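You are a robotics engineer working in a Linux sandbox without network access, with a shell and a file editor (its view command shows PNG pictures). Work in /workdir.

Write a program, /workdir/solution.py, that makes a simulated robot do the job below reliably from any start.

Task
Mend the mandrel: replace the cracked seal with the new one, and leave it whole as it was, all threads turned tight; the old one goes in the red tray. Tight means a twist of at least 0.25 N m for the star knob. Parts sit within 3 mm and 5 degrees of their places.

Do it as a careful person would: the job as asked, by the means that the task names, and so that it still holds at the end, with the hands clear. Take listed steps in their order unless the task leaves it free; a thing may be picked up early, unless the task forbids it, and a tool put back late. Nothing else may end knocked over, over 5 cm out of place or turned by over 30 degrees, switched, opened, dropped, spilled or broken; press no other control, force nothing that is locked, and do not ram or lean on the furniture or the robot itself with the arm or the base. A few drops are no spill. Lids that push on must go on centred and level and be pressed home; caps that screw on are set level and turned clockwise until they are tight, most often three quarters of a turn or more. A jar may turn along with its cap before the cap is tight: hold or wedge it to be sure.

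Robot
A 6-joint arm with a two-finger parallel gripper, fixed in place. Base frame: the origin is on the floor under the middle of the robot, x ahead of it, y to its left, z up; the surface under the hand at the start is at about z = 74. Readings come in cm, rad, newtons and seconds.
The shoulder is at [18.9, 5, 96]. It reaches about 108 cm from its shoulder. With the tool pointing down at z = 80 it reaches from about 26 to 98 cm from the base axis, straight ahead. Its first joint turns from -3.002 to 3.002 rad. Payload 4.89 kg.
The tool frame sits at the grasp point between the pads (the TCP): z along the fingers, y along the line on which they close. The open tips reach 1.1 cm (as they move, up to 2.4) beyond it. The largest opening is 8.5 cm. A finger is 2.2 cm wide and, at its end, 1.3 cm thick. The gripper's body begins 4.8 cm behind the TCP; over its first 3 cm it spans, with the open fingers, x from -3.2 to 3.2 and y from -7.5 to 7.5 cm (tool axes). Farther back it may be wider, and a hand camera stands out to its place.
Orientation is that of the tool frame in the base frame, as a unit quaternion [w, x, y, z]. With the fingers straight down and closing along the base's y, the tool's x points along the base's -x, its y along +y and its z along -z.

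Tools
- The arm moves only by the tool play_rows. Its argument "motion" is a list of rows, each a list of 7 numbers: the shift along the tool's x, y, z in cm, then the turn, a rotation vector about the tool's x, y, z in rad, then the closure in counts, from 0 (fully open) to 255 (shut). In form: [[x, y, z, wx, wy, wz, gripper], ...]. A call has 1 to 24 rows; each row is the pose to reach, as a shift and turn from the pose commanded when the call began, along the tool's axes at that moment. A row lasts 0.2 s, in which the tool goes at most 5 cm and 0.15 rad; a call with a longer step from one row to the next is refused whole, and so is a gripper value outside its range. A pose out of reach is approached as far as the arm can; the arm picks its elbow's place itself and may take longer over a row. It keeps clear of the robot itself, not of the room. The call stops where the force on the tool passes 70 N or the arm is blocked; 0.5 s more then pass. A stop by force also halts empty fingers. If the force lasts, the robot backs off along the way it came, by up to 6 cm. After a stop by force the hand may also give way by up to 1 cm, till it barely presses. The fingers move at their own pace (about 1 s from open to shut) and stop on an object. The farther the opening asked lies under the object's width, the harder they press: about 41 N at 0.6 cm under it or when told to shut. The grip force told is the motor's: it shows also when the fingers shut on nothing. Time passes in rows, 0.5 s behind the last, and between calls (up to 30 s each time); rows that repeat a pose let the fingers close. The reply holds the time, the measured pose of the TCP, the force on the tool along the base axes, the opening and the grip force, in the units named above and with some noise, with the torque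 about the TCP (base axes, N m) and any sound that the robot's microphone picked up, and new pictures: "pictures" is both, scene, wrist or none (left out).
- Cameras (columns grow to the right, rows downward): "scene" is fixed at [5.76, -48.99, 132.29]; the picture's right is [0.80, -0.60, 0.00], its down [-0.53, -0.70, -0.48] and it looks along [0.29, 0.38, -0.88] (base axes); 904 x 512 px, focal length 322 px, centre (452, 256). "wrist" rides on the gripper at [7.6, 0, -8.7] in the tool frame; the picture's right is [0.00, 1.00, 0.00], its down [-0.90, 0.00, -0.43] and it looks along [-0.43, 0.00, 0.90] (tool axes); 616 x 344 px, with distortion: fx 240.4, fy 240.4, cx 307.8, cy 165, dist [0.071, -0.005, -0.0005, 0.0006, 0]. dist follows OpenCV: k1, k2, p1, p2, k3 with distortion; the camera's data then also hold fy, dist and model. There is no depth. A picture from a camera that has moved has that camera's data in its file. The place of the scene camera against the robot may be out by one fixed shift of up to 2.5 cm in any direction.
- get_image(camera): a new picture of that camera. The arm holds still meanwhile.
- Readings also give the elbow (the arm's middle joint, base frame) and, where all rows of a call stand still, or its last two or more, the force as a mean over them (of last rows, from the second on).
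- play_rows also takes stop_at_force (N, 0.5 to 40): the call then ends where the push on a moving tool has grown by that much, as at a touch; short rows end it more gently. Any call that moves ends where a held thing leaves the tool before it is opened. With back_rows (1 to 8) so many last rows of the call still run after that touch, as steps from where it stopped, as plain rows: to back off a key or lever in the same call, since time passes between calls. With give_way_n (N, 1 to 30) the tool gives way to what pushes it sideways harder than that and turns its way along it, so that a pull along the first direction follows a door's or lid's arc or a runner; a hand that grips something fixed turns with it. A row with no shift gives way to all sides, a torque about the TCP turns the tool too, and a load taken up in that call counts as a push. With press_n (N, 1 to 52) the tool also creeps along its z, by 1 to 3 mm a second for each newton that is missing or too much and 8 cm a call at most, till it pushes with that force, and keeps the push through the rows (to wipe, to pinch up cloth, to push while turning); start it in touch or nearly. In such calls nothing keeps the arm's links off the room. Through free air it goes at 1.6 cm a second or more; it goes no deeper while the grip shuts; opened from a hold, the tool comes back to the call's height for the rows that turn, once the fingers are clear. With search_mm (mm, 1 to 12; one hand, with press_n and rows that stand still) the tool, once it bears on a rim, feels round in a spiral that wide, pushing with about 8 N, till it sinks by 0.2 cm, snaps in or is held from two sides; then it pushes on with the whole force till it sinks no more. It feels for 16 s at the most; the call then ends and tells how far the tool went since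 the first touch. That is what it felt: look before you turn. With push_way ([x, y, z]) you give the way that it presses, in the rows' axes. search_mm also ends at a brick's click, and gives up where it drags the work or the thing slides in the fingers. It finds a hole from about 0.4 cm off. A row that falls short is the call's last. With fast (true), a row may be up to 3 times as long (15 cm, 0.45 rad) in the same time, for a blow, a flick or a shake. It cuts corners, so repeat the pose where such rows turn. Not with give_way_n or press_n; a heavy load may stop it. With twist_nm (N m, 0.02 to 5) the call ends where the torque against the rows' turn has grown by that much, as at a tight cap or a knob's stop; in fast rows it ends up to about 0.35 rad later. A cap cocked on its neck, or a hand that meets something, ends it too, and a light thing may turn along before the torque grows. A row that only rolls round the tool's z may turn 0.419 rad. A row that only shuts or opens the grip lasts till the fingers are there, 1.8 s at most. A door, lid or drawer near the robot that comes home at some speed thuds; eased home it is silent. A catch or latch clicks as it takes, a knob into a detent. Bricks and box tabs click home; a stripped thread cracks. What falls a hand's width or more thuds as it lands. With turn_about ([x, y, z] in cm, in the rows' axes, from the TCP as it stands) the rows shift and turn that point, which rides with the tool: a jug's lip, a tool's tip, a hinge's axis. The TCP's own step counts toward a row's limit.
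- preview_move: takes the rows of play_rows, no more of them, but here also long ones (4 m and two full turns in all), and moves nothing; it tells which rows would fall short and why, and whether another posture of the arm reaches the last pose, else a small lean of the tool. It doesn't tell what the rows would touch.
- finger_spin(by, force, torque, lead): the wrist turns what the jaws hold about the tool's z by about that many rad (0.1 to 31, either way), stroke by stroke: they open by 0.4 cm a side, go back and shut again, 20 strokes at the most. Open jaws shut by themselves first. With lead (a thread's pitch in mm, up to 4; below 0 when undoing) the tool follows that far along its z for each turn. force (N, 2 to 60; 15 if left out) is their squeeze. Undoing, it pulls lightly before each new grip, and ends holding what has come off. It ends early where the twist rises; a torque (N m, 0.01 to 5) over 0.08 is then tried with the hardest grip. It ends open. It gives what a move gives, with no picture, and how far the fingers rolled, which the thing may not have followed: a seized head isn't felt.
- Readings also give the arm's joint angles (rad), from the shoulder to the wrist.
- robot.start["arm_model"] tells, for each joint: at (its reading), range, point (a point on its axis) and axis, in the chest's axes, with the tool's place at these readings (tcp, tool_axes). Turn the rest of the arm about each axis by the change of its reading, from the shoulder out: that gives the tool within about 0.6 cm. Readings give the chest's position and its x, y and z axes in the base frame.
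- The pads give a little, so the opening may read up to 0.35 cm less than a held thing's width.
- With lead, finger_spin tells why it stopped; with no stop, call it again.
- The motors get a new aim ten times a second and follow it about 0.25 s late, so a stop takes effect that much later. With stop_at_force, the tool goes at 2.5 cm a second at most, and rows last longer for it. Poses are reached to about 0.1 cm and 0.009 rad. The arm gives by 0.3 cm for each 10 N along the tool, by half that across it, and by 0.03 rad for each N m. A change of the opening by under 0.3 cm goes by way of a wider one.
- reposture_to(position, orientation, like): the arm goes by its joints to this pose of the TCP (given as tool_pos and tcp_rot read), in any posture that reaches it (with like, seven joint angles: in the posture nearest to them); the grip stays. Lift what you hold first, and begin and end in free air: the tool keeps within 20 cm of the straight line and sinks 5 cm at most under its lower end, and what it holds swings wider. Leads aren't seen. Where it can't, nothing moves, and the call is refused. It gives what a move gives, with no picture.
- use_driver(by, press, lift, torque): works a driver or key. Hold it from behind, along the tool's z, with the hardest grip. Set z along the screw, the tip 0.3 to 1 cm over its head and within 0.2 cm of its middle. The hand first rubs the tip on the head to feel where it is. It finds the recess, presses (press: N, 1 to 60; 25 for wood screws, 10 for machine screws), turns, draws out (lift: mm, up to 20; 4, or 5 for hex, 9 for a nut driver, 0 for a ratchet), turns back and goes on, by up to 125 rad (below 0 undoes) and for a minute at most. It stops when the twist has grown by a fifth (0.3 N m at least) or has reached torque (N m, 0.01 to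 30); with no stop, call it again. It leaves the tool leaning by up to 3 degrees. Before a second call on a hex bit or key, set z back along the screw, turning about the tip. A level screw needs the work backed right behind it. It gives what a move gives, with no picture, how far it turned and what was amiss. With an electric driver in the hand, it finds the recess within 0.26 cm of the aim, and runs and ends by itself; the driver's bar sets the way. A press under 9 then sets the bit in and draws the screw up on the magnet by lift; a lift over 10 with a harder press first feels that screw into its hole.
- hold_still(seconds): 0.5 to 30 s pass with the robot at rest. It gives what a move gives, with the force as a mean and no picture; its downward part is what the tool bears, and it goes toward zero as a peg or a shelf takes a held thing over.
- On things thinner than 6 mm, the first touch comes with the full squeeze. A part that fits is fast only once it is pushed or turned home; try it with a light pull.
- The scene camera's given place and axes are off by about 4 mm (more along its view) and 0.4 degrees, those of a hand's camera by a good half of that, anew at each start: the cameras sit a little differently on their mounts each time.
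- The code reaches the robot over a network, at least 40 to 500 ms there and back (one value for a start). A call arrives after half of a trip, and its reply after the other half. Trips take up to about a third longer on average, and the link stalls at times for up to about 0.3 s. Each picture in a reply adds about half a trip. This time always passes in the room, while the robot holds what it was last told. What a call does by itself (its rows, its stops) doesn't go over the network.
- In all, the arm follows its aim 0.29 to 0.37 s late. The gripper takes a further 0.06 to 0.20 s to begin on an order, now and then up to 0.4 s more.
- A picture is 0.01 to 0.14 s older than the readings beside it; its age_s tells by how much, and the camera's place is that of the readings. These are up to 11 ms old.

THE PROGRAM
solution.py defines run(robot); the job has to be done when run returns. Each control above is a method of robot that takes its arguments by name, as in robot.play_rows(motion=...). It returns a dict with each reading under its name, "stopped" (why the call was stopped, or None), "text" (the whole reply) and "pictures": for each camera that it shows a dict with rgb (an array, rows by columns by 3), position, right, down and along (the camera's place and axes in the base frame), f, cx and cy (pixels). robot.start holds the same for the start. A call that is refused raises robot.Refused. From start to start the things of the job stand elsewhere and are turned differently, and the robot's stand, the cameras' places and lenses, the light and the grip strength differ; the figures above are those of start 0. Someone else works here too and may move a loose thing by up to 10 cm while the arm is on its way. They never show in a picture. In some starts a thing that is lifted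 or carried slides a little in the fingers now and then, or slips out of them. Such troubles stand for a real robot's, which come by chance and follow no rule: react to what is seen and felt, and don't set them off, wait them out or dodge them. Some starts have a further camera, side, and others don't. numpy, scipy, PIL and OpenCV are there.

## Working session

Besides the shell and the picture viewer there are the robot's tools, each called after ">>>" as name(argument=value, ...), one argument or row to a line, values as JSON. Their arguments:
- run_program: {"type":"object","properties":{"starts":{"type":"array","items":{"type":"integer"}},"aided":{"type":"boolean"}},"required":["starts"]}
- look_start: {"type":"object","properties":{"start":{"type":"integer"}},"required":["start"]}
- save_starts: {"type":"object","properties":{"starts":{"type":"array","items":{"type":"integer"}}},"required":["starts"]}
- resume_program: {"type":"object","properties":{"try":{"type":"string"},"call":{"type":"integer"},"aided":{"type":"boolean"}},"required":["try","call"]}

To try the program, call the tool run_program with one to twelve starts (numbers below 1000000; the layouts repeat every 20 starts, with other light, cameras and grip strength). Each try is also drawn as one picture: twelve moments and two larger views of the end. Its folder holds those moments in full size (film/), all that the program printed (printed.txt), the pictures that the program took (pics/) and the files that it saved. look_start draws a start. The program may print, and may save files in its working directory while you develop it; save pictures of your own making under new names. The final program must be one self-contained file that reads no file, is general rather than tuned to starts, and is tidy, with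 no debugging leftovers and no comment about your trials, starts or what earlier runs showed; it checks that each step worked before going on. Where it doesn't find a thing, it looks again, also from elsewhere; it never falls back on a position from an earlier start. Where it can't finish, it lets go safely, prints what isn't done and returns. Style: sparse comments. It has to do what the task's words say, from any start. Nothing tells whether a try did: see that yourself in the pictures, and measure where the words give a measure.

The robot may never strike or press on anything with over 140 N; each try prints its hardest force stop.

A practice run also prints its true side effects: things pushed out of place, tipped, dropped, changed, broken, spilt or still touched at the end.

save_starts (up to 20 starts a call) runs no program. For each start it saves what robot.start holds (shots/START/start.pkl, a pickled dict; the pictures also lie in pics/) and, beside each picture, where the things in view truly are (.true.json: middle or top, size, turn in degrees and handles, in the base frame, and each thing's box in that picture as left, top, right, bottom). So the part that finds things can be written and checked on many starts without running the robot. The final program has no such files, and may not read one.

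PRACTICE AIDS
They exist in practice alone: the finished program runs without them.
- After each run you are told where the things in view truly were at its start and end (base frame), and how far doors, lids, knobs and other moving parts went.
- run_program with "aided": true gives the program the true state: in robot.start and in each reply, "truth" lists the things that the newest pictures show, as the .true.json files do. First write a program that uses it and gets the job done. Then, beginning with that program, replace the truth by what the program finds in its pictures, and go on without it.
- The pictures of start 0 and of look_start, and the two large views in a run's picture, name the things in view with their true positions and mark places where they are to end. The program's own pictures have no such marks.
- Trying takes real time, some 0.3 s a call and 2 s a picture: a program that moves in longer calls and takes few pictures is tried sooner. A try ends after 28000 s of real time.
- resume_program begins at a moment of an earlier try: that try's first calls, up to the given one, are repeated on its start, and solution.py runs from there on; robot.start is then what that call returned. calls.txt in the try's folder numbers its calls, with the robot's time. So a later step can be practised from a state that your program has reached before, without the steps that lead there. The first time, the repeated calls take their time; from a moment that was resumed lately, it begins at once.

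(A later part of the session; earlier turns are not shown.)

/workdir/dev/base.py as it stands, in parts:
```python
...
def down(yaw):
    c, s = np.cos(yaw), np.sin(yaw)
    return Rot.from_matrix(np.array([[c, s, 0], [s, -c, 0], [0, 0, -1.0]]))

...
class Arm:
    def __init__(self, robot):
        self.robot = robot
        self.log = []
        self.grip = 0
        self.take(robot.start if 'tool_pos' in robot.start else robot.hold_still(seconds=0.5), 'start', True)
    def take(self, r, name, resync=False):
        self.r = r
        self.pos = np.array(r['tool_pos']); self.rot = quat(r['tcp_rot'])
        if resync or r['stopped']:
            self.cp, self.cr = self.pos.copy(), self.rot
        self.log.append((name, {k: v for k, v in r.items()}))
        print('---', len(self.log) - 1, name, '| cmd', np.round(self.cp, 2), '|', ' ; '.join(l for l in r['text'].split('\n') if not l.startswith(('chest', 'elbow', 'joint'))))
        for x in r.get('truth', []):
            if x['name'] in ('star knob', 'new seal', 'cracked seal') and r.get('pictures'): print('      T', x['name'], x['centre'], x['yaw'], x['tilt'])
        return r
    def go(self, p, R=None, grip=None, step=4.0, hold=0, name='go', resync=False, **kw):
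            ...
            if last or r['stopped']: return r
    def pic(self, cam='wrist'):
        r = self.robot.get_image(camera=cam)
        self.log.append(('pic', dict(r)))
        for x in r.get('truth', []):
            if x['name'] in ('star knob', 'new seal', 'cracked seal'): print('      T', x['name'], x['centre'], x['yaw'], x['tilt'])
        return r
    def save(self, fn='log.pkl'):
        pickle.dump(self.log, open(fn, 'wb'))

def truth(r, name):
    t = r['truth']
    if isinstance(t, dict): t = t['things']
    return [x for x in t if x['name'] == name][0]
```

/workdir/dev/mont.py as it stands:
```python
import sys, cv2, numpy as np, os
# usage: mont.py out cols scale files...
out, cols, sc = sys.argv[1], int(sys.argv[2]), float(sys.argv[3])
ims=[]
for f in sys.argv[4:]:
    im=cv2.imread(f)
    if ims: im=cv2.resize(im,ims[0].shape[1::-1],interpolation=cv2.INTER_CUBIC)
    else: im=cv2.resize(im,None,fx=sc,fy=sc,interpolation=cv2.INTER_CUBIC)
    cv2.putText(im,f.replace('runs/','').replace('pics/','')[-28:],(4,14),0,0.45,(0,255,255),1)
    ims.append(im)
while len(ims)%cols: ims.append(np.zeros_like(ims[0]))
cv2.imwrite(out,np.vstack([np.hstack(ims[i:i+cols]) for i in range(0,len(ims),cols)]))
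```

```bash
cd /workdir; grep -E '^---|T star' runs/006_start0/printed.txt | head -40 | sed 's/tool_pos/p/;s/wrist_force/F/;s/time_s/t/'; ls runs/006_start0/pics/*wrist.png | wc -l; python3 dev/mont.py dev/m.png 3 1 $(ls runs/006_start0/pics/*_wrist.png | tail -n 18 | head -12)
```

```text
--- 0 start | cmd [ 35.04 -50.83  84.74] | t: 304.7 ; p: [35.04, -50.83, 84.74] ; tcp_rot: [-0.013, 0.736, 0.677, 0.017] ; F: [0.3, 0.0, -0.5] ; mean force: [0.11, 0.17, -0.01] ; ft_torque: [0.02, 0.01, 0.04] ; grip_width: 6.18 ; grip_force: 0.1
--- 1 go | cmd [ 35.  -51.   83.8] | t: 306.0 ; p: [34.93, -51.02, 83.88] ; tcp_rot: [0.001, 0.708, 0.706, -0.001] ; F: [-0.3, 0.0, -0.2] ; mean force: [-0.17, -0.26, -0.18] ; ft_torque: [0.04, -0.03, -0.02] ; grip_width: 6.18 ; grip_force: 0.0
--- 2 go | cmd [ 35.  -51.   83.8] | t: 307.9 ; p: [34.9, -51.03, 83.91] ; tcp_rot: [0.0, 0.708, 0.706, -0.001] ; F: [0.0, 0.0, -0.6] ; mean force: [-0.15, 0.0, 0.05] ; ft_torque: [0.02, 0.05, 0.02] ; grip_width: 4.38 ; grip_force: 40.0
--- 3 go | cmd [ 35. -51.  84.] | t: 309.7 ; p: [35.0, -51.02, 83.93] ; tcp_rot: [0.0, 0.708, 0.706, 0.0] ; F: [0.3, 2.6, -1.3] ; mean force: [1.19, 2.05, -2.22] ; ft_torque: [0.04, -0.01, 0.01] ; grip_width: 4.38 ; grip_force: 40.5
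      T star knob [35.0, -51.0, 82.0] -11.0 0
--- 4 go | cmd [ 35.  -51.   84.2] | t: 311.5 ; p: [34.98, -51.09, 84.22] ; tcp_rot: [0.0, 0.708, 0.706, -0.001] ; F: [0.0, -0.6, -1.0] ; mean force: [-0.19, 0.21, -0.75] ; ft_torque: [0.0, 0.01, 0.01] ; grip_width: 4.38 ; grip_force: 39.9
      T star knob [35.0, -51.0, 82.2] -11.0 0
--- 5 go | cmd [ 35.  -51.   84.5] | t: 313.3 ; p: [35.01, -51.16, 84.54] ; tcp_rot: [0.0, 0.708, 0.706, -0.001] ; F: [-0.3, -0.6, -0.6] ; mean force: [-0.2, 0.02, -0.74] ; ft_torque: [0.01, 0.0, -0.01] ; grip_width: 4.38 ; grip_force: 40.1
      T star knob [35.0, -51.0, 82.5] -11.0 0
--- 6 go | cmd [ 35. -51.  85.] | t: 315.3 ; p: [34.98, -51.14, 84.87] ; tcp_rot: [0.0, 0.708, 0.706, -0.001] ; F: [-0.6, 0.0, -0.8] ; mean force: [0.28, 0.09, -0.74] ; ft_torque: [0.02, -0.02, 0.01] ; grip_width: 4.38 ; grip_force: 39.5
      T star knob [35.0, -51.0, 83.0] -11.0 0
--- 7 go | cmd [ 35. -51.  86.] | t: 317.6 ; p: [34.89, -51.15, 85.99] ; tcp_rot: [0.0, 0.708, 0.706, -0.001] ; F: [0.3, 0.4, -0.7] ; mean force: [-0.19, 0.1, -0.62] ; ft_torque: [-0.04, 0.02, 0.01] ; grip_width: 4.38 ; grip_force: 40.7
      T star knob [34.9, -51.1, 84.1] -11.0 0
--- 8 go | cmd [ 35. -51.  88.] | t: 321.0 ; p: [34.83, -51.08, 88.04] ; tcp_rot: [0.0, 0.708, 0.706, -0.001] ; F: [-0.1, 0.6, -0.8] ; mean force: [0.14, 0.0, -0.79] ; ft_torque: [-0.03, 0.02, 0.0] ; grip_width: 4.38 ; grip_force: 39.9
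      T star knob [34.9, -51.0, 86.1] -11.0 0
--- 9 go | cmd [ 35. -51.  92.] | t: 322.0 ; p: [35.0, -50.98, 91.93] ; tcp_rot: [0.0, 0.708, 0.706, -0.001] ; F: [-0.9, -0.7, -1.1] ; ft_torque: [0.0, 0.01, 0.01] ; grip_width: 4.38 ; grip_force: 40.0
      T star knob [34.9, -50.9, 90.0] -11.0 0
--- 10 go | cmd [ 48. -40.  84.] | t: 323.9 ; p: [48.03, -39.99, 84.08] ; tcp_rot: [0.001, 0.708, 0.706, -0.002] ; F: [0.7, 0.5, -0.6] ; ft_torque: [-0.01, -0.01, 0.04] ; grip_width: 4.38 ; grip_force: 39.7
      T star knob [48.0, -40.0, 82.1] -11.0 0
--- 11 go | cmd [ 48.   -40.01  77.6 ] | t: 329.3 ; p: [48.0, -40.01, 77.6] ; tcp_rot: [0.001, 0.708, 0.706, -0.002] ; F: [-0.4, -0.9, -0.3] ; ft_torque: [0.0, -0.05, -0.02] ; grip_width: 4.38 ; grip_force: 39.9 ; stopped in row 24: the force on the tool changed by as much as was asked; the commanded pose now lies on the row's line, as far along as the tool got
--- 12 go | cmd [ 48.   -40.01  77.6 ] | t: 331.5 ; p: [47.93, -40.02, 77.56] ; tcp_rot: [0.001, 0.708, 0.706, -0.002] ; F: [0.3, -0.6, -0.7] ; mean force: [-0.07, -0.05, -0.06] ; ft_torque: [0.02, 0.05, 0.0] ; grip_width: 6.54 ; grip_force: 0.0
      T star knob [47.9, -39.9, 75.7] -11.0 0
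--- 13 go | cmd [ 48. -40.  88.] | t: 332.8 ; p: [47.89, -40.02, 88.28] ; tcp_rot: [0.001, 0.708, 0.706, -0.001] ; F: [0.6, -1.1, 0.2] ; ft_torque: [-0.02, 0.0, -0.01] ; grip_width: 6.54 ; grip_force: 0.1
      T star knob [47.9, -39.9, 75.7] -11.0 0
--- 14 go | cmd [ 35. -51.  88.] | t: 335.0 ; p: [35.03, -51.3, 88.05] ; tcp_rot: [0.001, 0.708, 0.706, -0.001] ; F: [0.3, -0.4, 1.0] ; mean force: [-0.57, -0.24, 0.27] ; ft_torque: [0.01, -0.01, 0.02] ; grip_width: 8.5 ; grip_force: 0.1
      T star knob [47.9, -39.9, 75.7] -11.0 0
--- 15 go | cmd [ 35. -51.  84.] | t: 336.6 ; p: [35.03, -51.18, 84.12] ; tcp_rot: [0.001, 0.708, 0.706, -0.001] ; F: [0.4, -0.2, -0.1] ; mean force: [0.13, -0.16, -0.05] ; ft_torque: [-0.02, -0.03, -0.01] ; grip_width: 8.5 ; grip_force: 0.1
      T star knob [47.9, -39.9, 75.7] -11.0 0
--- 16 go | cmd [ 35.   -48.42  83.06] | t: 338.4 ; p: [35.05, -48.59, 83.04] ; tcp_rot: [0.241, 0.663, 0.667, -0.24] ; F: [0.7, 0.5, 0.1] ; ft_torque: [0.02, -0.01, -0.01] ; grip_width: 8.5 ; grip_force: 0.0
--- 17 go | cmd [ 35. -51.  84.] | t: 340.6 ; p: [34.9, -51.09, 83.8] ; tcp_rot: [-0.002, 0.705, 0.709, 0.002] ; F: [0.4, -0.2, 0.1] ; mean force: [0.45, 0.54, -0.33] ; ft_torque: [-0.02, 0.01, -0.02] ; grip_width: 8.5 ; grip_force: 0.0
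--- 18 go | cmd [ 35. -51.  80.] | t: 342.0 ; p: [34.96, -51.24, 80.22] ; tcp_rot: [-0.002, 0.705, 0.709, 0.002] ; F: [0.6, 0.0, -0.2] ; mean force: [-0.35, -0.38, -0.37] ; ft_torque: [0.02, 0.0, 0.03] ; grip_width: 7.22 ; grip_force: 0.0
      T star knob [47.9, -39.9, 75.7] -11.0 0
--- 19 go | cmd [ 35. -51.  80.] | t: 344.0 ; p: [34.97, -51.24, 80.24] ; tcp_rot: [-0.001, 0.705, 0.709, 0.003] ; F: [-1.2, -1.0, -0.9] ; mean force: [-0.2, 0.05, 0.13] ; ft_torque: [0.01, -0.02, 0.03] ; grip_width: 5.18 ; grip_force: 39.8
      T star knob [47.9, -39.9, 75.7] -11.0 0
--- 20 go | cmd [ 35.  -51.   80.2] | t: 345.8 ; p: [34.94, -51.08, 80.2] ; tcp_rot: [-0.001, 0.705, 0.709, 0.003] ; F: [2.4, 1.4, -1.6] ; mean force: [1.83, 1.53, -1.36] ; ft_torque: [0.03, 0.0, -0.02] ; grip_width: 5.18 ; grip_force: 39.6
      T star knob [47.9, -39.9, 75.7] -11.0 0
--- 21 go | cmd [ 35.  -51.   80.5] | t: 347.6 ; p: [34.88, -51.12, 80.44] ; tcp_rot: [-0.001, 0.705, 0.709, 0.002] ; F: [-0.1, -1.4, -0.5] ; mean force: [0.48, 0.32, -0.52] ; ft_torque: [-0.02, 0.0, -0.01] ; grip_width: 5.18 ; grip_force: 39.4
      T star knob [47.9, -39.9, 75.7] -11.0 0
--- 22 go | cmd [ 35. -51.  81.] | t: 349.6 ; p: [34.92, -51.21, 80.79] ; tcp_rot: [-0.001, 0.705, 0.709, 0.002] ; F: [0.2, -0.6, -0.4] ; mean force: [0.19, 0.08, -0.2] ; ft_torque: [0.0, 0.03, 0.03] ; grip_width: 5.18 ; grip_force: 39.4
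      T star knob [47.9, -39.9, 75.7] -11.0 0
22
```

View /workdir/dev/m.png

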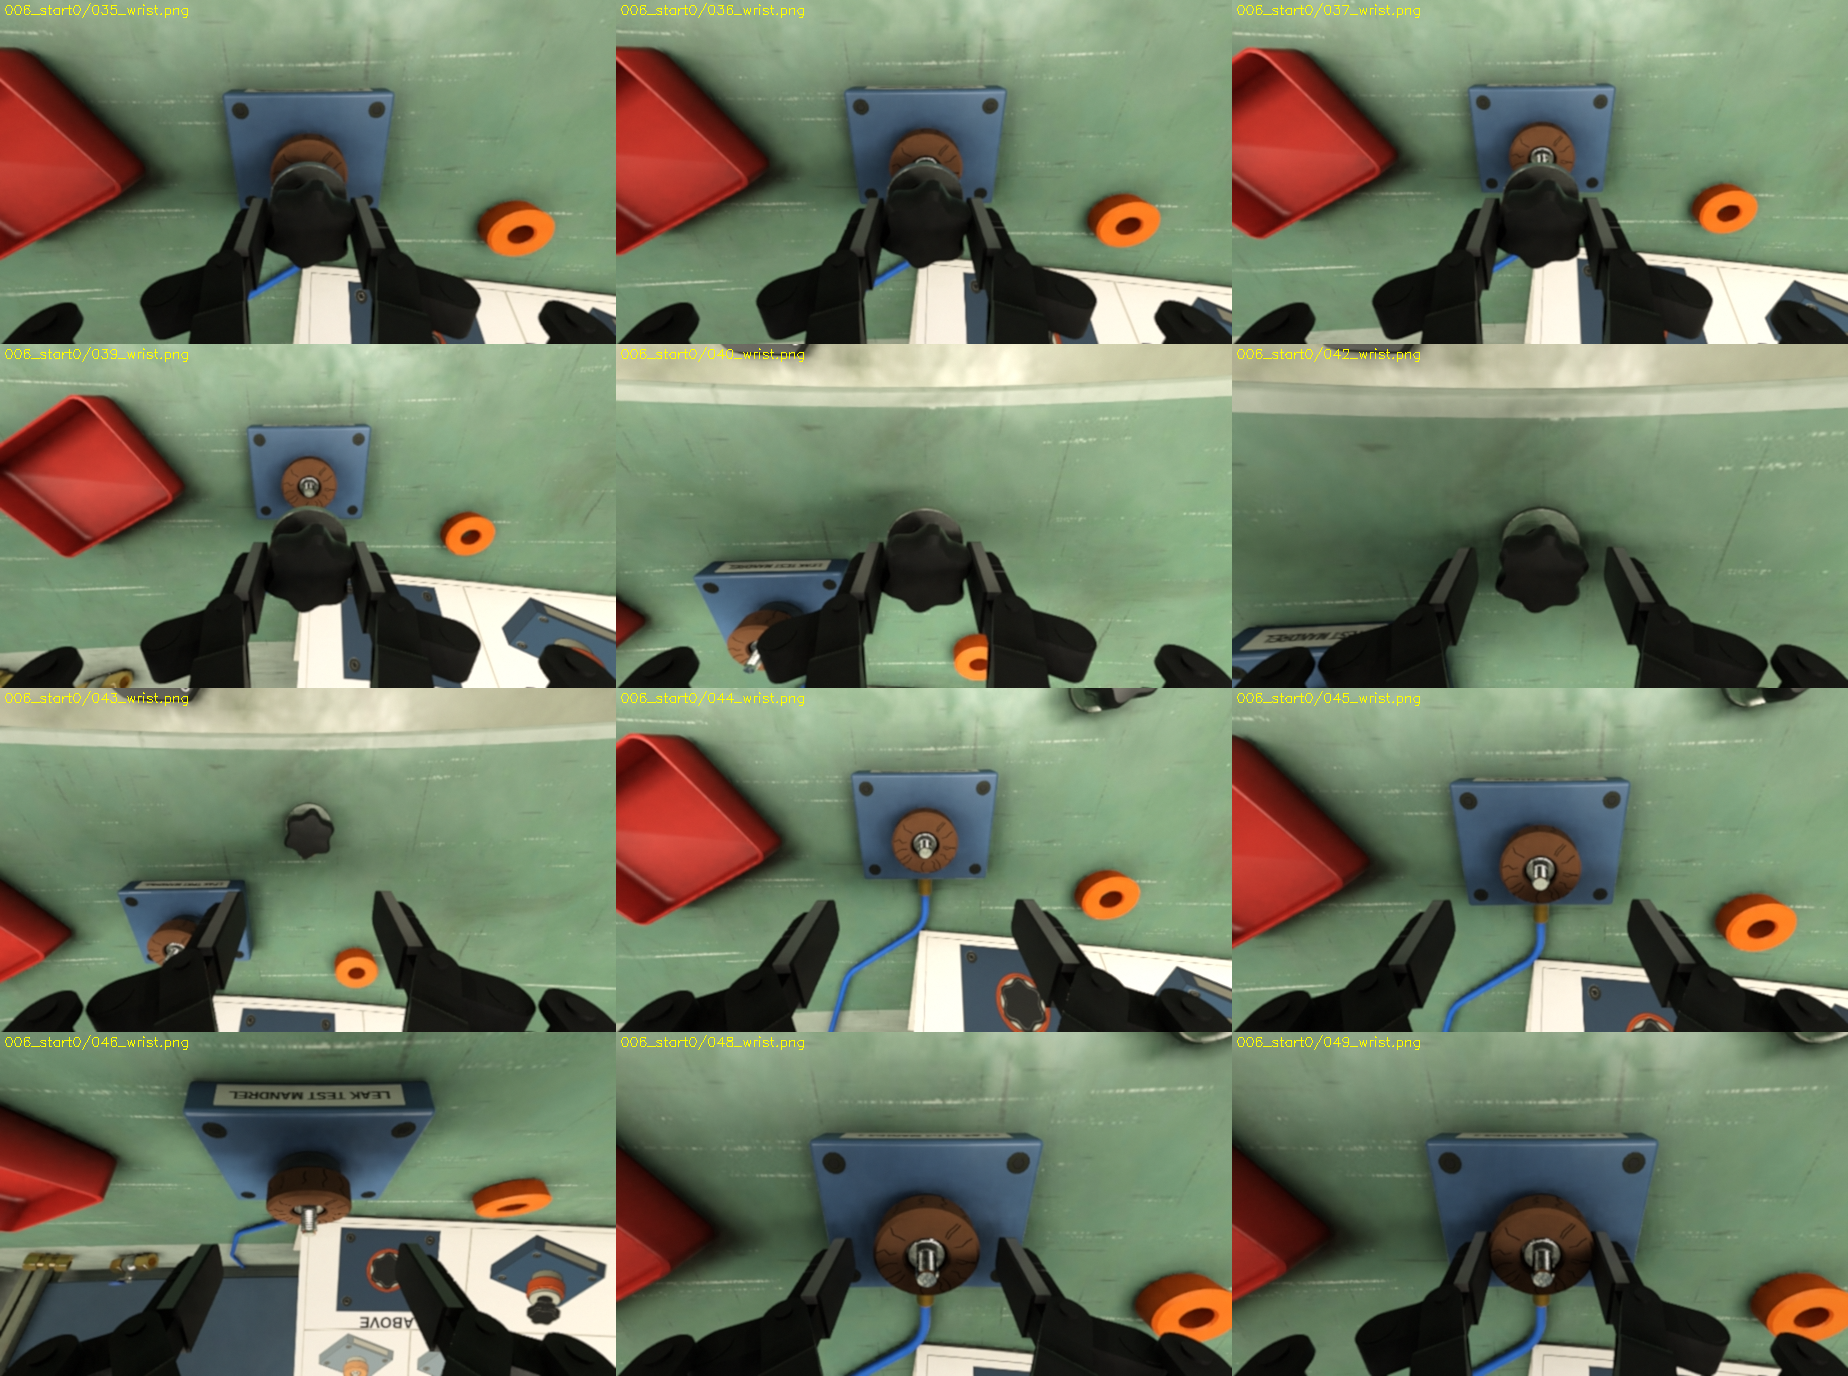

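```bash
cd /workdir; cat > dev/campose.py <<'E'
import pickle, numpy as np, sys
from scipy.spatial.transform import Rotation as Rot
np.set_printoptions(precision=3,suppress=True,linewidth=200)
for f in sys.argv[1:]:
    L=pickle.load(open(f,'rb'))
    for n,r in L:
        if 'wrist' in r.get('pictures',{}):
            p=r['pictures']['wrist']
            if 'tool_pos' not in r: print(n,p['position'], r['taken']); continue
            q=r['tcp_rot'];R=Rot.from_quat(q[1:]+q[:1])
            print(n,p['position'],R.inv().apply(p['position']-r['tool_pos']),R.inv().apply(p['along']),R.inv().apply(p['right']),p['age_s'])
E
python3 dev/campose.py runs/003_start0/log.pkl runs/006_start0/log.pkl; python3 - <<'E'
import cv2,glob,numpy as np
fs=sorted(glob.glob('/workdir/runs/006_start0/pics/*_wrist.png'))
ims=[cv2.resize(cv2.imread(f)[90:290,208:408],(600,600),interpolation=cv2.INTER_CUBIC) for f in [fs[-10],fs[-8]]+fs[-4:]]
cv2.imwrite('/workdir/dev/m.png',np.vstack([np.hstack(ims[:3]),np.hstack(ims[3:])]))
E
```

```text
start [ 27.43 -37.27 114.92] [ 7.51 -0.02 -8.91] [-0.431  0.     0.902] [0.001 1.    0.   ] 0.047
go [ 34.9  -40.58 112.9 ] [ 7.482 -0.114 -8.767] [-0.433  0.003  0.901] [ 0.002  1.    -0.003] 0.042
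go [ 34.81 -43.46 103.88] [ 7.628 -0.103 -8.878] [-0.432  0.     0.902] [ 0.  1. -0.] 0.04
go [ 34.77 -43.51  95.84] [ 7.46 -0.05 -8.8 ] [-0.431 -0.     0.902] [0.001 1.    0.001] 0.036
go [ 27.34 -51.04  95.81] [ 7.632 -0.048 -8.745] [-0.431  0.     0.903] [0.003 1.    0.001] 0.046
go [ 34.82 -43.35  95.98] [ 7.577 -0.129 -8.931] [-0.431 -0.001  0.902] [-0.001  1.     0.001] 0.051
go [ 42.46 -50.96  95.97] [ 7.452 -0.043 -8.955] [-0.431  0.001  0.902] [ 0.001  1.    -0.001] 0.023
go [ 34.87 -43.4   95.86] [ 7.545 -0.089 -8.841] [-0.43   0.     0.903] [-0.001  1.    -0.001] 0.026
go [ 34.97 -36.    89.03] [ 7.452  0.192 -8.868] [-0.43   0.001  0.903] [ 0.002  1.    -0.   ] 0.048
go [ 34.77 -43.47  98.81] [ 7.43  -0.099 -8.67 ] [-0.429 -0.004  0.903] [-0.003  1.     0.002] 0.047
go [ 34.93 -43.45  92.77] [ 7.57  -0.091 -8.84 ] [-0.431 -0.001  0.902] [-0.     1.     0.001] 0.038
go [ 34.86 -43.54  92.89] [ 7.537 -0.154 -8.68 ] [-0.432  0.001  0.902] [ 0.002  1.    -0.   ] 0.027
go [ 35.06 -43.62  93.21] [ 7.528  0.016 -8.681] [-0.431 -0.001  0.902] [0.    1.    0.001] 0.025
go [ 35.11 -43.55  93.69] [ 7.578  0.096 -8.831] [-0.432  0.001  0.902] [ 0.002  1.    -0.   ] 0.035
go [ 34.84 -43.54  94.92] [ 7.597 -0.084 -8.941] [-0.431  0.     0.902] [0.001 1.    0.   ] 0.05
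go [ 34.89 -43.55  96.79] [ 7.518  0.026 -8.761] [-0.433  0.001  0.901] [-0.     1.    -0.001] 0.043
go [ 35.01 -43.45 100.83] [ 7.517 -0.024 -8.911] [-0.431 -0.     0.902] [0.001 1.    0.   ] 0.028
go [ 48.02 -32.47  92.83] [ 7.483 -0.044 -8.782] [-0.43  -0.     0.903] [-0.002  1.    -0.   ] 0.043
go [ 47.97 -32.34  86.56] [ 7.642  0.006 -9.033] [-0.428 -0.001  0.904] [-0.  1.  0.] 0.047
go [ 47.96 -32.36  96.99] [ 7.635  0.048 -8.732] [-0.431 -0.     0.902] [0.001 1.    0.001] 0.023
go [ 35.   -43.56  96.9 ] [ 7.715 -0.052 -8.872] [-0.432 -0.001  0.902] [-0.001  1.     0.001] 0.024
go [ 35.04 -43.56  92.79] [ 7.595 -0.012 -8.692] [-0.43  -0.002  0.903] [-0.001  1.     0.002] 0.032
go [ 34.95 -37.15  85.13] [ 7.457 -0.035 -8.924] [-0.431 -0.     0.902] [-0.001  1.     0.   ] 0.054
go [ 34.78 -43.59  88.81] [ 7.699 -0.137 -8.547] [-0.431  0.     0.902] [-0.  1. -0.] 0.028
go [ 34.78 -43.59  88.84] [ 7.699 -0.122 -8.557] [-0.431 -0.001  0.902] [-0.     1.     0.001] 0.027
go [ 34.78 -43.63  88.98] [ 7.5   -0.093 -8.738] [-0.431 -0.001  0.903] [-0.001  1.     0.001] 0.026
go [ 34.89 -43.69  89.39] [ 7.468  0.065 -8.918] [-0.429  0.     0.903] [ 0.  1. -0.] 0.035
go [ 34.94 -43.63  89.84] [ 7.618  0.076 -9.018] [-0.43  -0.     0.903] [-0.001  1.    -0.   ] 0.024
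go [ 34.96 -43.66  90.85] [ 7.58   0.058 -8.827] [-0.431 -0.001  0.902] [-0.001  1.     0.001] 0.026
go [ 34.95 -43.69  92.76] [ 7.48   0.027 -8.788] [-0.433  0.001  0.901] [ 0.001  1.    -0.   ] 0.022
go [ 34.92 -43.65  96.82] [ 7.58   0.118 -8.837] [-0.431 -0.001  0.903] [-0.001  1.     0.001] 0.029
```

View /workdir/dev/m.png

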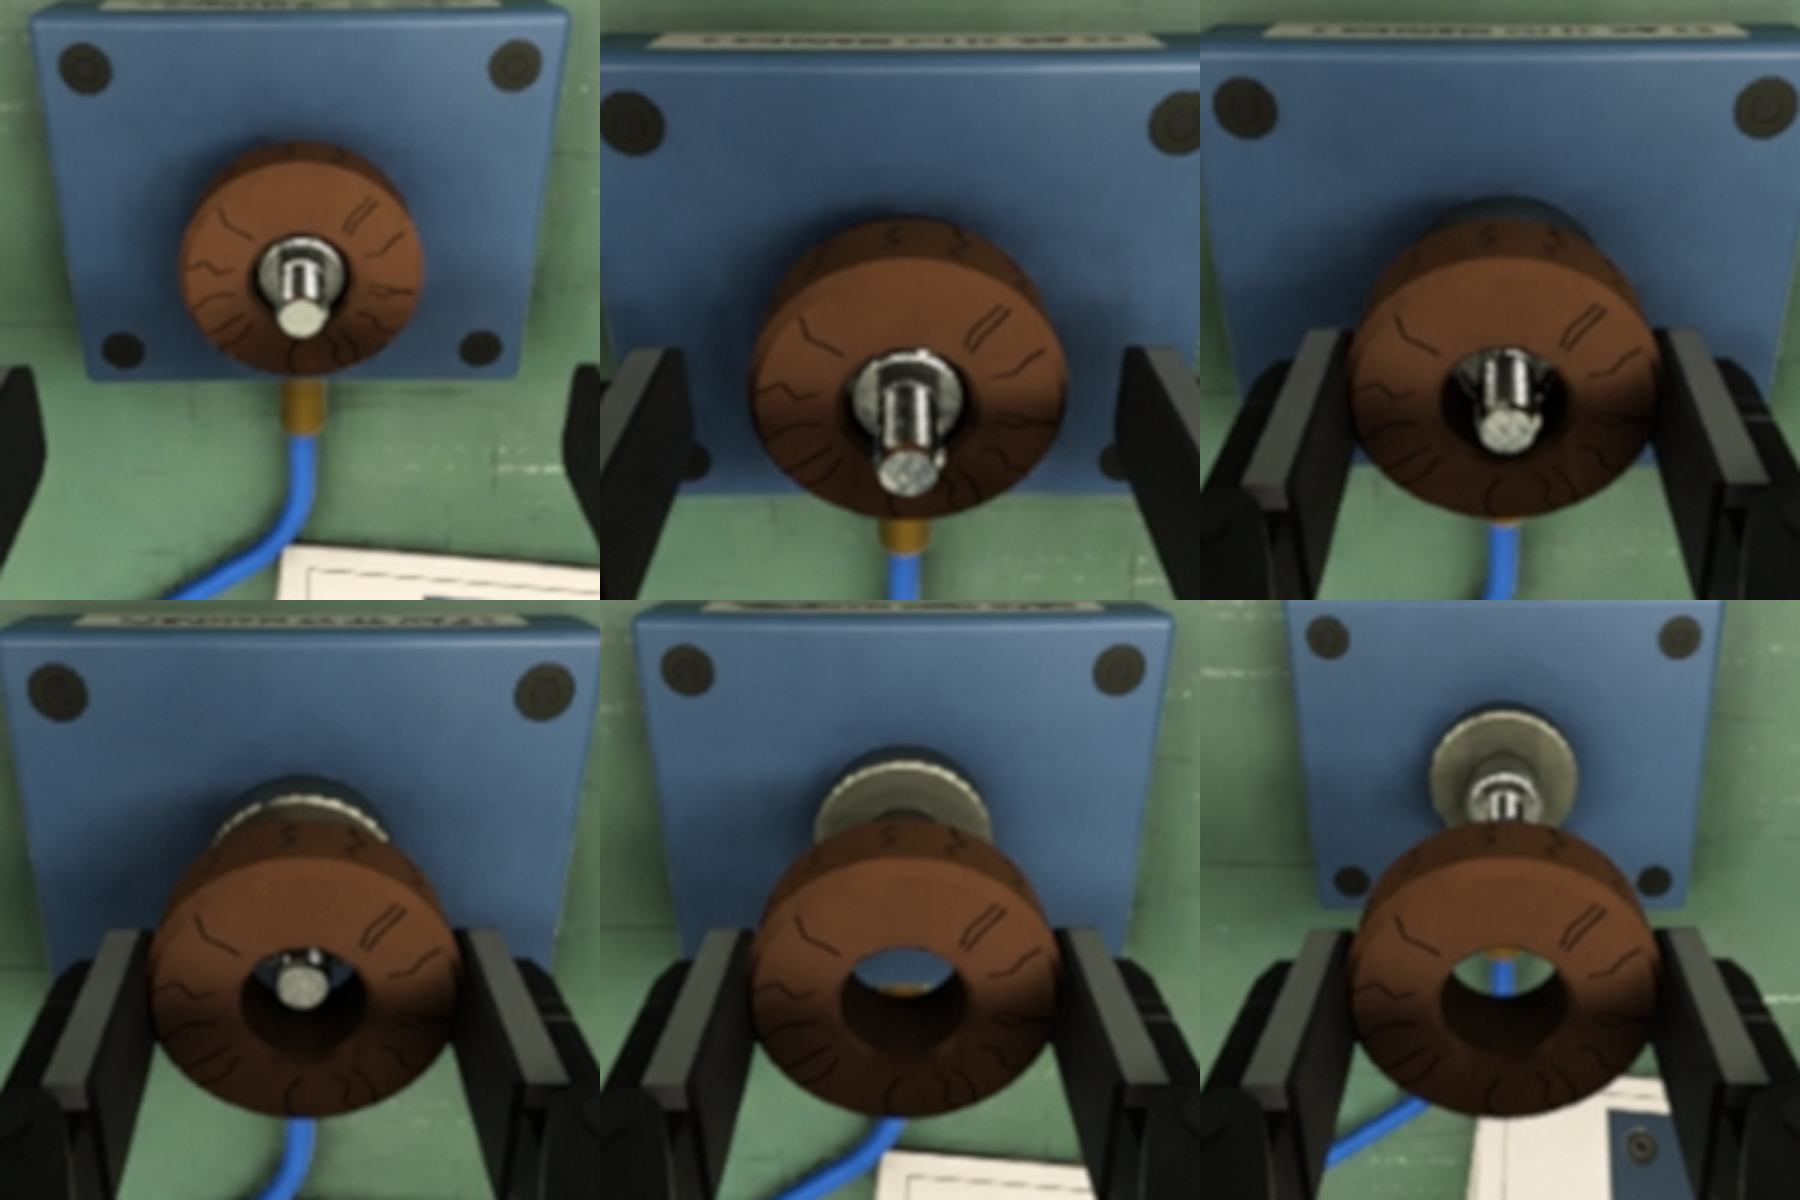

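```bash
cd /workdir; cat > dev/geo.py <<'E'
import pickle, numpy as np, cv2, sys
from scipy.spatial.transform import Rotation as Rot
from scipy.optimize import least_squares
np.set_printoptions(precision=3,suppress=True,linewidth=200)
def proj(p,X,pos=None,R=None):
    pos=p['position'] if pos is None else pos
    R=np.array([p['right'],p['down'],p['along']]) if R is None else R
    c=(X-pos)@R.T; x,y=c[:,0]/c[:,2],c[:,1]/c[:,2]
    k1,k2,p1,p2,k3=p['dist']; r=x*x+y*y; g=1+r*(k1+r*(k2+r*k3))
    return np.c_[p['f']*(x*g+2*p1*x*y+p2*(r+2*x*x))+p['cx'],p['fy']*(y*g+p1*(r+2*y*y)+2*p2*x*y)+p['cy']]
def spots(p,guess):
    g=p['rgb'][:,:,2].astype(np.float32)
    out=[]
    for u,v in guess:
        u0,v0=int(u),int(v); r=16
        if not(r<u0<616-r and r<v0<344-r): out.append([np.nan]*2); continue
        w=cv2.GaussianBlur(g[v0-r:v0+r,u0-r:u0+r],(0,0),0.7)
        lo=np.median(w[r-2:r+2,r-2:r+2]); hi=np.median(w)
        m=(w<lo+0.4*(hi-lo)).astype(np.uint8)
        n,l,st,c=cv2.connectedComponentsWithStats(m)
        i=l[r,r]
        if i==0 or st[i,0]==0 or st[i,1]==0 or st[i,0]+st[i,2]==2*r or st[i,1]+st[i,3]==2*r or st[i,4]<0.7*st[i,2]*st[i,3]: out.append([np.nan]*2); continue
        out.append(c[i]+[u0-r,v0-r])
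    return np.array(out)
S=np.array([[1,1],[1,-1],[-1,-1],[-1,1]])
def model(a,b,z,c=(35,-51)): return np.c_[c+S*[a,b],np.full(4,z)]
obs=[]
for f in sys.argv[1:]:
    for n,r in pickle.load(open(f,'rb')):
        if 'wrist' in r.get('pictures',{}) and 'tool_pos' in r:
            p=r['pictures']['wrist']; o=spots(p,proj(p,model(4.6,3.6,76)))
            if np.isfinite(o[:,0]).sum()>=2: obs.append((r,p,o))
print(len(obs))
def res(x,mode,split=False):
    out=[]
    for r,p,o in obs:
        q=r['tcp_rot'];T=Rot.from_quat(q[1:]+q[:1])
        R0=np.array([p['right'],p['down'],p['along']])
        if mode=='cam': pos=p['position']; R=R0
        else:
            pos=r['tool_pos']+T.apply([7.56,0,-8.8]); R=T.apply(np.array([[0,1,0],[-0.9027,0,-0.4303],[-0.4303,0,0.9027]]))
        if mode=='both': pos=(pos+p['position'])/2; R=(R+R0)/2
        pos=pos+T.apply(x[3:6]); R=Rot.from_rotvec(x[6:9]).as_matrix()@R
        d=(proj(p,model(*x[:3]),pos,R)-o)
        out.append(np.nan_to_num(d).ravel())
    return out if split else np.concatenate(out)
for mode in ('cam','tool','both'):
    s=least_squares(res,[4.6,3.6,76,0,0,0,0,0,0],args=(mode,),loss='soft_l1')
    print(mode,s.x,np.sqrt(np.mean(s.fun[s.fun!=0]**2)))
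for d in res(s.x,'tool',True): print(d)
E
python3 dev/geo.py runs/003_start0/log.pkl runs/004_start0/log.pkl runs/006_start0/log.pkl
```

```text
15
cam [ 4.892  3.877 78.965  0.123  0.079 -2.745 -0.014  0.002 -0.004] 0.7034002264551578
tool [ 4.858  3.839 79.327  0.219 -0.021 -2.951 -0.005  0.    -0.005] 0.5702102006761426
both [ 4.853  3.843 79.424  0.131  0.029 -3.037 -0.01   0.001 -0.004] 0.46946139197041964
[0.184 1.25  0.    0.    0.    0.    0.064 1.272]
[ 0.053 -0.823  0.     0.     0.     0.    -0.792 -0.866]
[-0.356  0.097  0.     0.     0.     0.    -0.129  0.161]
[ 0.     0.     0.     0.    -0.735 -0.198  0.09  -0.278]
[-0.612  0.293  0.     0.     0.     0.    -0.767  0.056]
[-0.216  0.55  -0.262  0.482  0.     0.     0.     0.   ]
[-0.318  0.301  0.     0.     0.     0.    -0.444 -0.021]
[-0.537  1.428  0.     0.     0.     0.    -0.517  1.513]
[-0.986  1.136  0.     0.     0.     0.    -0.503  1.156]
[-0.153  0.173  0.     0.     0.     0.     0.019  0.308]
[0.276 0.328 0.    0.    0.    0.    0.442 0.369]
[-0.568  0.472  0.     0.     0.     0.    -0.963  0.433]
[-0.823 -0.716  0.     0.     0.     0.    -1.504 -0.659]
[-0.907 -0.626  0.     0.     0.     0.    -0.276 -0.623]
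[ 0.401 -0.194  0.     0.     0.     0.     0.293 -0.33 ]
```

```bash
cd /workdir; python3 - <<'E'
s=open('dev/base.py').read()
s=s.replace("    def pic(","""    def yaw(self):
        x = self.cr.apply([1, 0, 0]); return np.arctan2(x[1], x[0])
    def rows(self, rows, name='rows', **kw):
        r = self.robot.play_rows(motion=[[float(v) for v in x] for x in rows], **kw)
        e = rows[-1]
        self.cp = self.cp + self.cr.apply(e[:3]); self.cr = self.cr * Rot.from_rotvec(e[3:6]); self.grip = e[6]
        return self.take(r, name)
    def roll(self, ang, rate=0.4, pitch=0.15, hold=0, **kw):
        n = int(np.ceil(abs(ang) / rate - 1e-6))
        rows = [[0, 0, pitch * ang * k / n / 2 / np.pi, 0, 0, ang * k / n, self.grip] for k in range(1, n + 1)]
        return self.rows(rows + [rows[-1]] * hold, 'roll %.2f' % ang, **kw)
    def fine(self, p, R=None, **kw):
        self.go(p, R, **kw)
        for i in range(2):
            if np.abs(self.pos - p).max() < 0.1: break
            self.cp, self.cr = self.pos.copy(), self.rot
            self.go(p, R, name='fix')
    def pic(""")
s=s.replace("' ; '.join(l for l in r['text'].split('\\n') if not l.startswith(('chest', 'elbow', 'joint')))","' ; '.join(l for l in r['text'].split('\\n') if not l.startswith(('chest', 'elbow', 'joint'))).replace('tool_pos', 'p').replace('wrist_force', 'F').replace('time_s', 't').replace('ft_torque', 'M').replace('grip_', '')")
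open('dev/base.py','w').write(s)
E
cat > dev/e4.py <<'E'
def run(robot):
    a = Arm(robot)
    k = np.array(truth(robot.start, 'star knob')['centre'])
    a.go([k[0], k[1], 95], down(np.pi / 2))
    a.go([k[0], k[1], 87], grip=80)
    a.fine([k[0], k[1], 82.7], down(np.pi / 2), step=1, hold=2)
    a.go(a.cp, grip=255, hold=2)
    for i in range(12):
        a.roll(-0.015, hold=2)
    a.pic()
    for i in range(6):
        a.roll(-0.1, hold=2)
    a.pic()
    for i in range(40):
        r = a.roll(0.1 if i < 5 else 0.03, hold=2)
        if 'crack' in r['text']: break
    a.pic()
    a.go(a.cp, grip=80, hold=2)
    a.go(a.cp + [0, 0, 8], pictures='wrist')
    a.save()
E
cat dev/base.py dev/e4.py > solution.py
```

```text
(no output)
```

>>> run_program(
  starts=[0],
  aided=true,
)

```text
start 0: the program ran to its end; ended at 93 s after 69 calls; force stops 0; side effects: none; picture: runs/007_start0/film.png
truly, at the start (base frame, cm): new seal middle [53.7, -58.7, 74.9], turned -89.0 degrees; star knob middle [35.0, -51.0, 80.9], turned -180.0 degrees; cracked seal middle [35.0, -51.0, 78.3], turned -180.0 degrees; red tray top [12.3, -51.7, 74.4], turned -151.0 degrees; tray middle [12.3, -51.7, 75.7], turned -151.0 degrees
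truly, at the end (base frame, cm): new seal middle [53.7, -58.7, 74.9], turned -89.0 degrees; star knob middle [35.0, -51.0, 80.9], turned 154.0 degrees; cracked seal middle [35.0, -51.0, 78.3], turned 180.0 degrees; red tray top [12.3, -51.7, 74.4], turned -151.0 degrees; tray middle [12.3, -51.7, 75.7], turned -151.0 degrees; leaflet middle [54.2, -75.8, 87.3], turned 174.0 degrees
9] | t: 79.5 ; p: [34.97, -51.11, 82.62] ; tcp_rot: [0.001, 0.866, 0.5, -0.001] ; F: [5.8, -1.8, -1.0] ; mean force: [4.24, -0.25, 1.23] ; M: [-0.16, -0.08, 1.3] ; width: 4.28 ; force: 40.4
--- 60 roll 0.03 | cmd [ 35.   -51.    82.69] | t: 80.8 ; p: [34.98, -51.08, 82.61] ; tcp_rot: [0.001, 0.874, 0.486, 0.001] ; F: [4.6, 1.1, 3.1] ; mean force: [5.15, -0.37, 0.67] ; M: [0.32, 0.14, 1.08] ; width: 4.33 ; force: 41.4
--- 61 roll 0.03 | cmd [ 35.   -51.    82.69] | t: 82.2 ; p: [34.98, -51.07, 82.59] ; tcp_rot: [0.001, 0.88, 0.474, 0.001] ; F: [4.1, 1.1, 3.4] ; mean force: [5.14, -0.48, 0.44] ; M: [0.05, -0.01, 1.18] ; width: 4.35 ; force: 40.7
--- 62 roll 0.03 | cmd [ 35.   -51.    82.68] | t: 83.5 ; p: [34.98, -51.07, 82.58] ; tcp_rot: [0.001, 0.888, 0.459, 0.001] ; F: [5.4, -1.3, -0.8] ; mean force: [4.6, -1.03, 0.52] ; M: [0.07, 0.08, 1.19] ; width: 4.41 ; force: 40.1
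--- 63 roll 0.03 | cmd [ 35.   -51.    82.68] | t: 84.8 ; p: [34.96, -51.1, 82.57] ; tcp_rot: [0.001, 0.896, 0.444, 0.001] ; F: [1.5, 1.9, -0.6] ; mean force: [1.67, 1.4, 0.61] ; M: [-0.46, -0.35, 0.93] ; width: 4.46 ; force: 41.1
--- 64 roll 0.03 | cmd [ 35.   -51.    82.68] | t: 86.2 ; p: [34.85, -51.09, 82.55] ; tcp_rot: [0.0, 0.904, 0.428, 0.002] ; F: [4.4, -1.0, 1.0] ; mean force: [3.95, -0.25, 0.17] ; M: [0.5, 0.35, 0.81] ; width: 4.49 ; force: 40.3
--- 65 roll 0.03 | cmd [ 35.   -51.    82.68] | t: 87.5 ; p: [34.87, -51.06, 82.54] ; tcp_rot: [-0.001, 0.91, 0.415, 0.003] ; F: [3.4, 0.2, 0.1] ; mean force: [4.11, -1.6, -0.29] ; M: [-0.33, -0.27, 0.9] ; width: 4.49 ; force: 41.1
--- 66 roll 0.03 | cmd [ 35.   -51.    82.68] | t: 88.8 ; p: [34.85, -51.08, 82.54] ; tcp_rot: [0.002, 0.917, 0.398, 0.001] ; F: [5.9, -2.7, 0.5] ; mean force: [4.41, -0.75, 0.02] ; M: [0.35, 0.29, 0.87] ; width: 4.53 ; force: 41.0
      T new seal [53.7, -58.7, 74.9] -89.0 0
      T star knob [35.0, -51.0, 80.9] 154.0 0
      T cracked seal [35.0, -51.0, 78.3] 180.0 0
--- 68 go | cmd [ 35.   -51.    82.68] | t: 92.1 ; p: [35.03, -51.13, 82.81] ; tcp_rot: [0.0, 0.922, 0.387, 0.002] ; F: [-0.3, 0.5, 0.1] ; mean force: [0.12, -0.14, 0.03] ; M: [0.0, -0.02, 0.02] ; width: 5.91 ; force: 0.0
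--- 69 go | cmd [ 35.   -51.    90.68] | t: 93.2 ; p: [34.93, -51.18, 90.98] ; tcp_rot: [0.001, 0.922, 0.387, 0.002] ; F: [0.1, 0.5, -0.7] ; M: [0.01, 0.0, -0.04] ; width: 5.91 ; force: 0.1
      T new seal [53.7, -58.7, 74.9] -89.0 0
      T star knob [35.0, -51.0, 80.9] 154.0 0
      T cracked seal [35.0, -51.0, 78.3] 180.0 0
```

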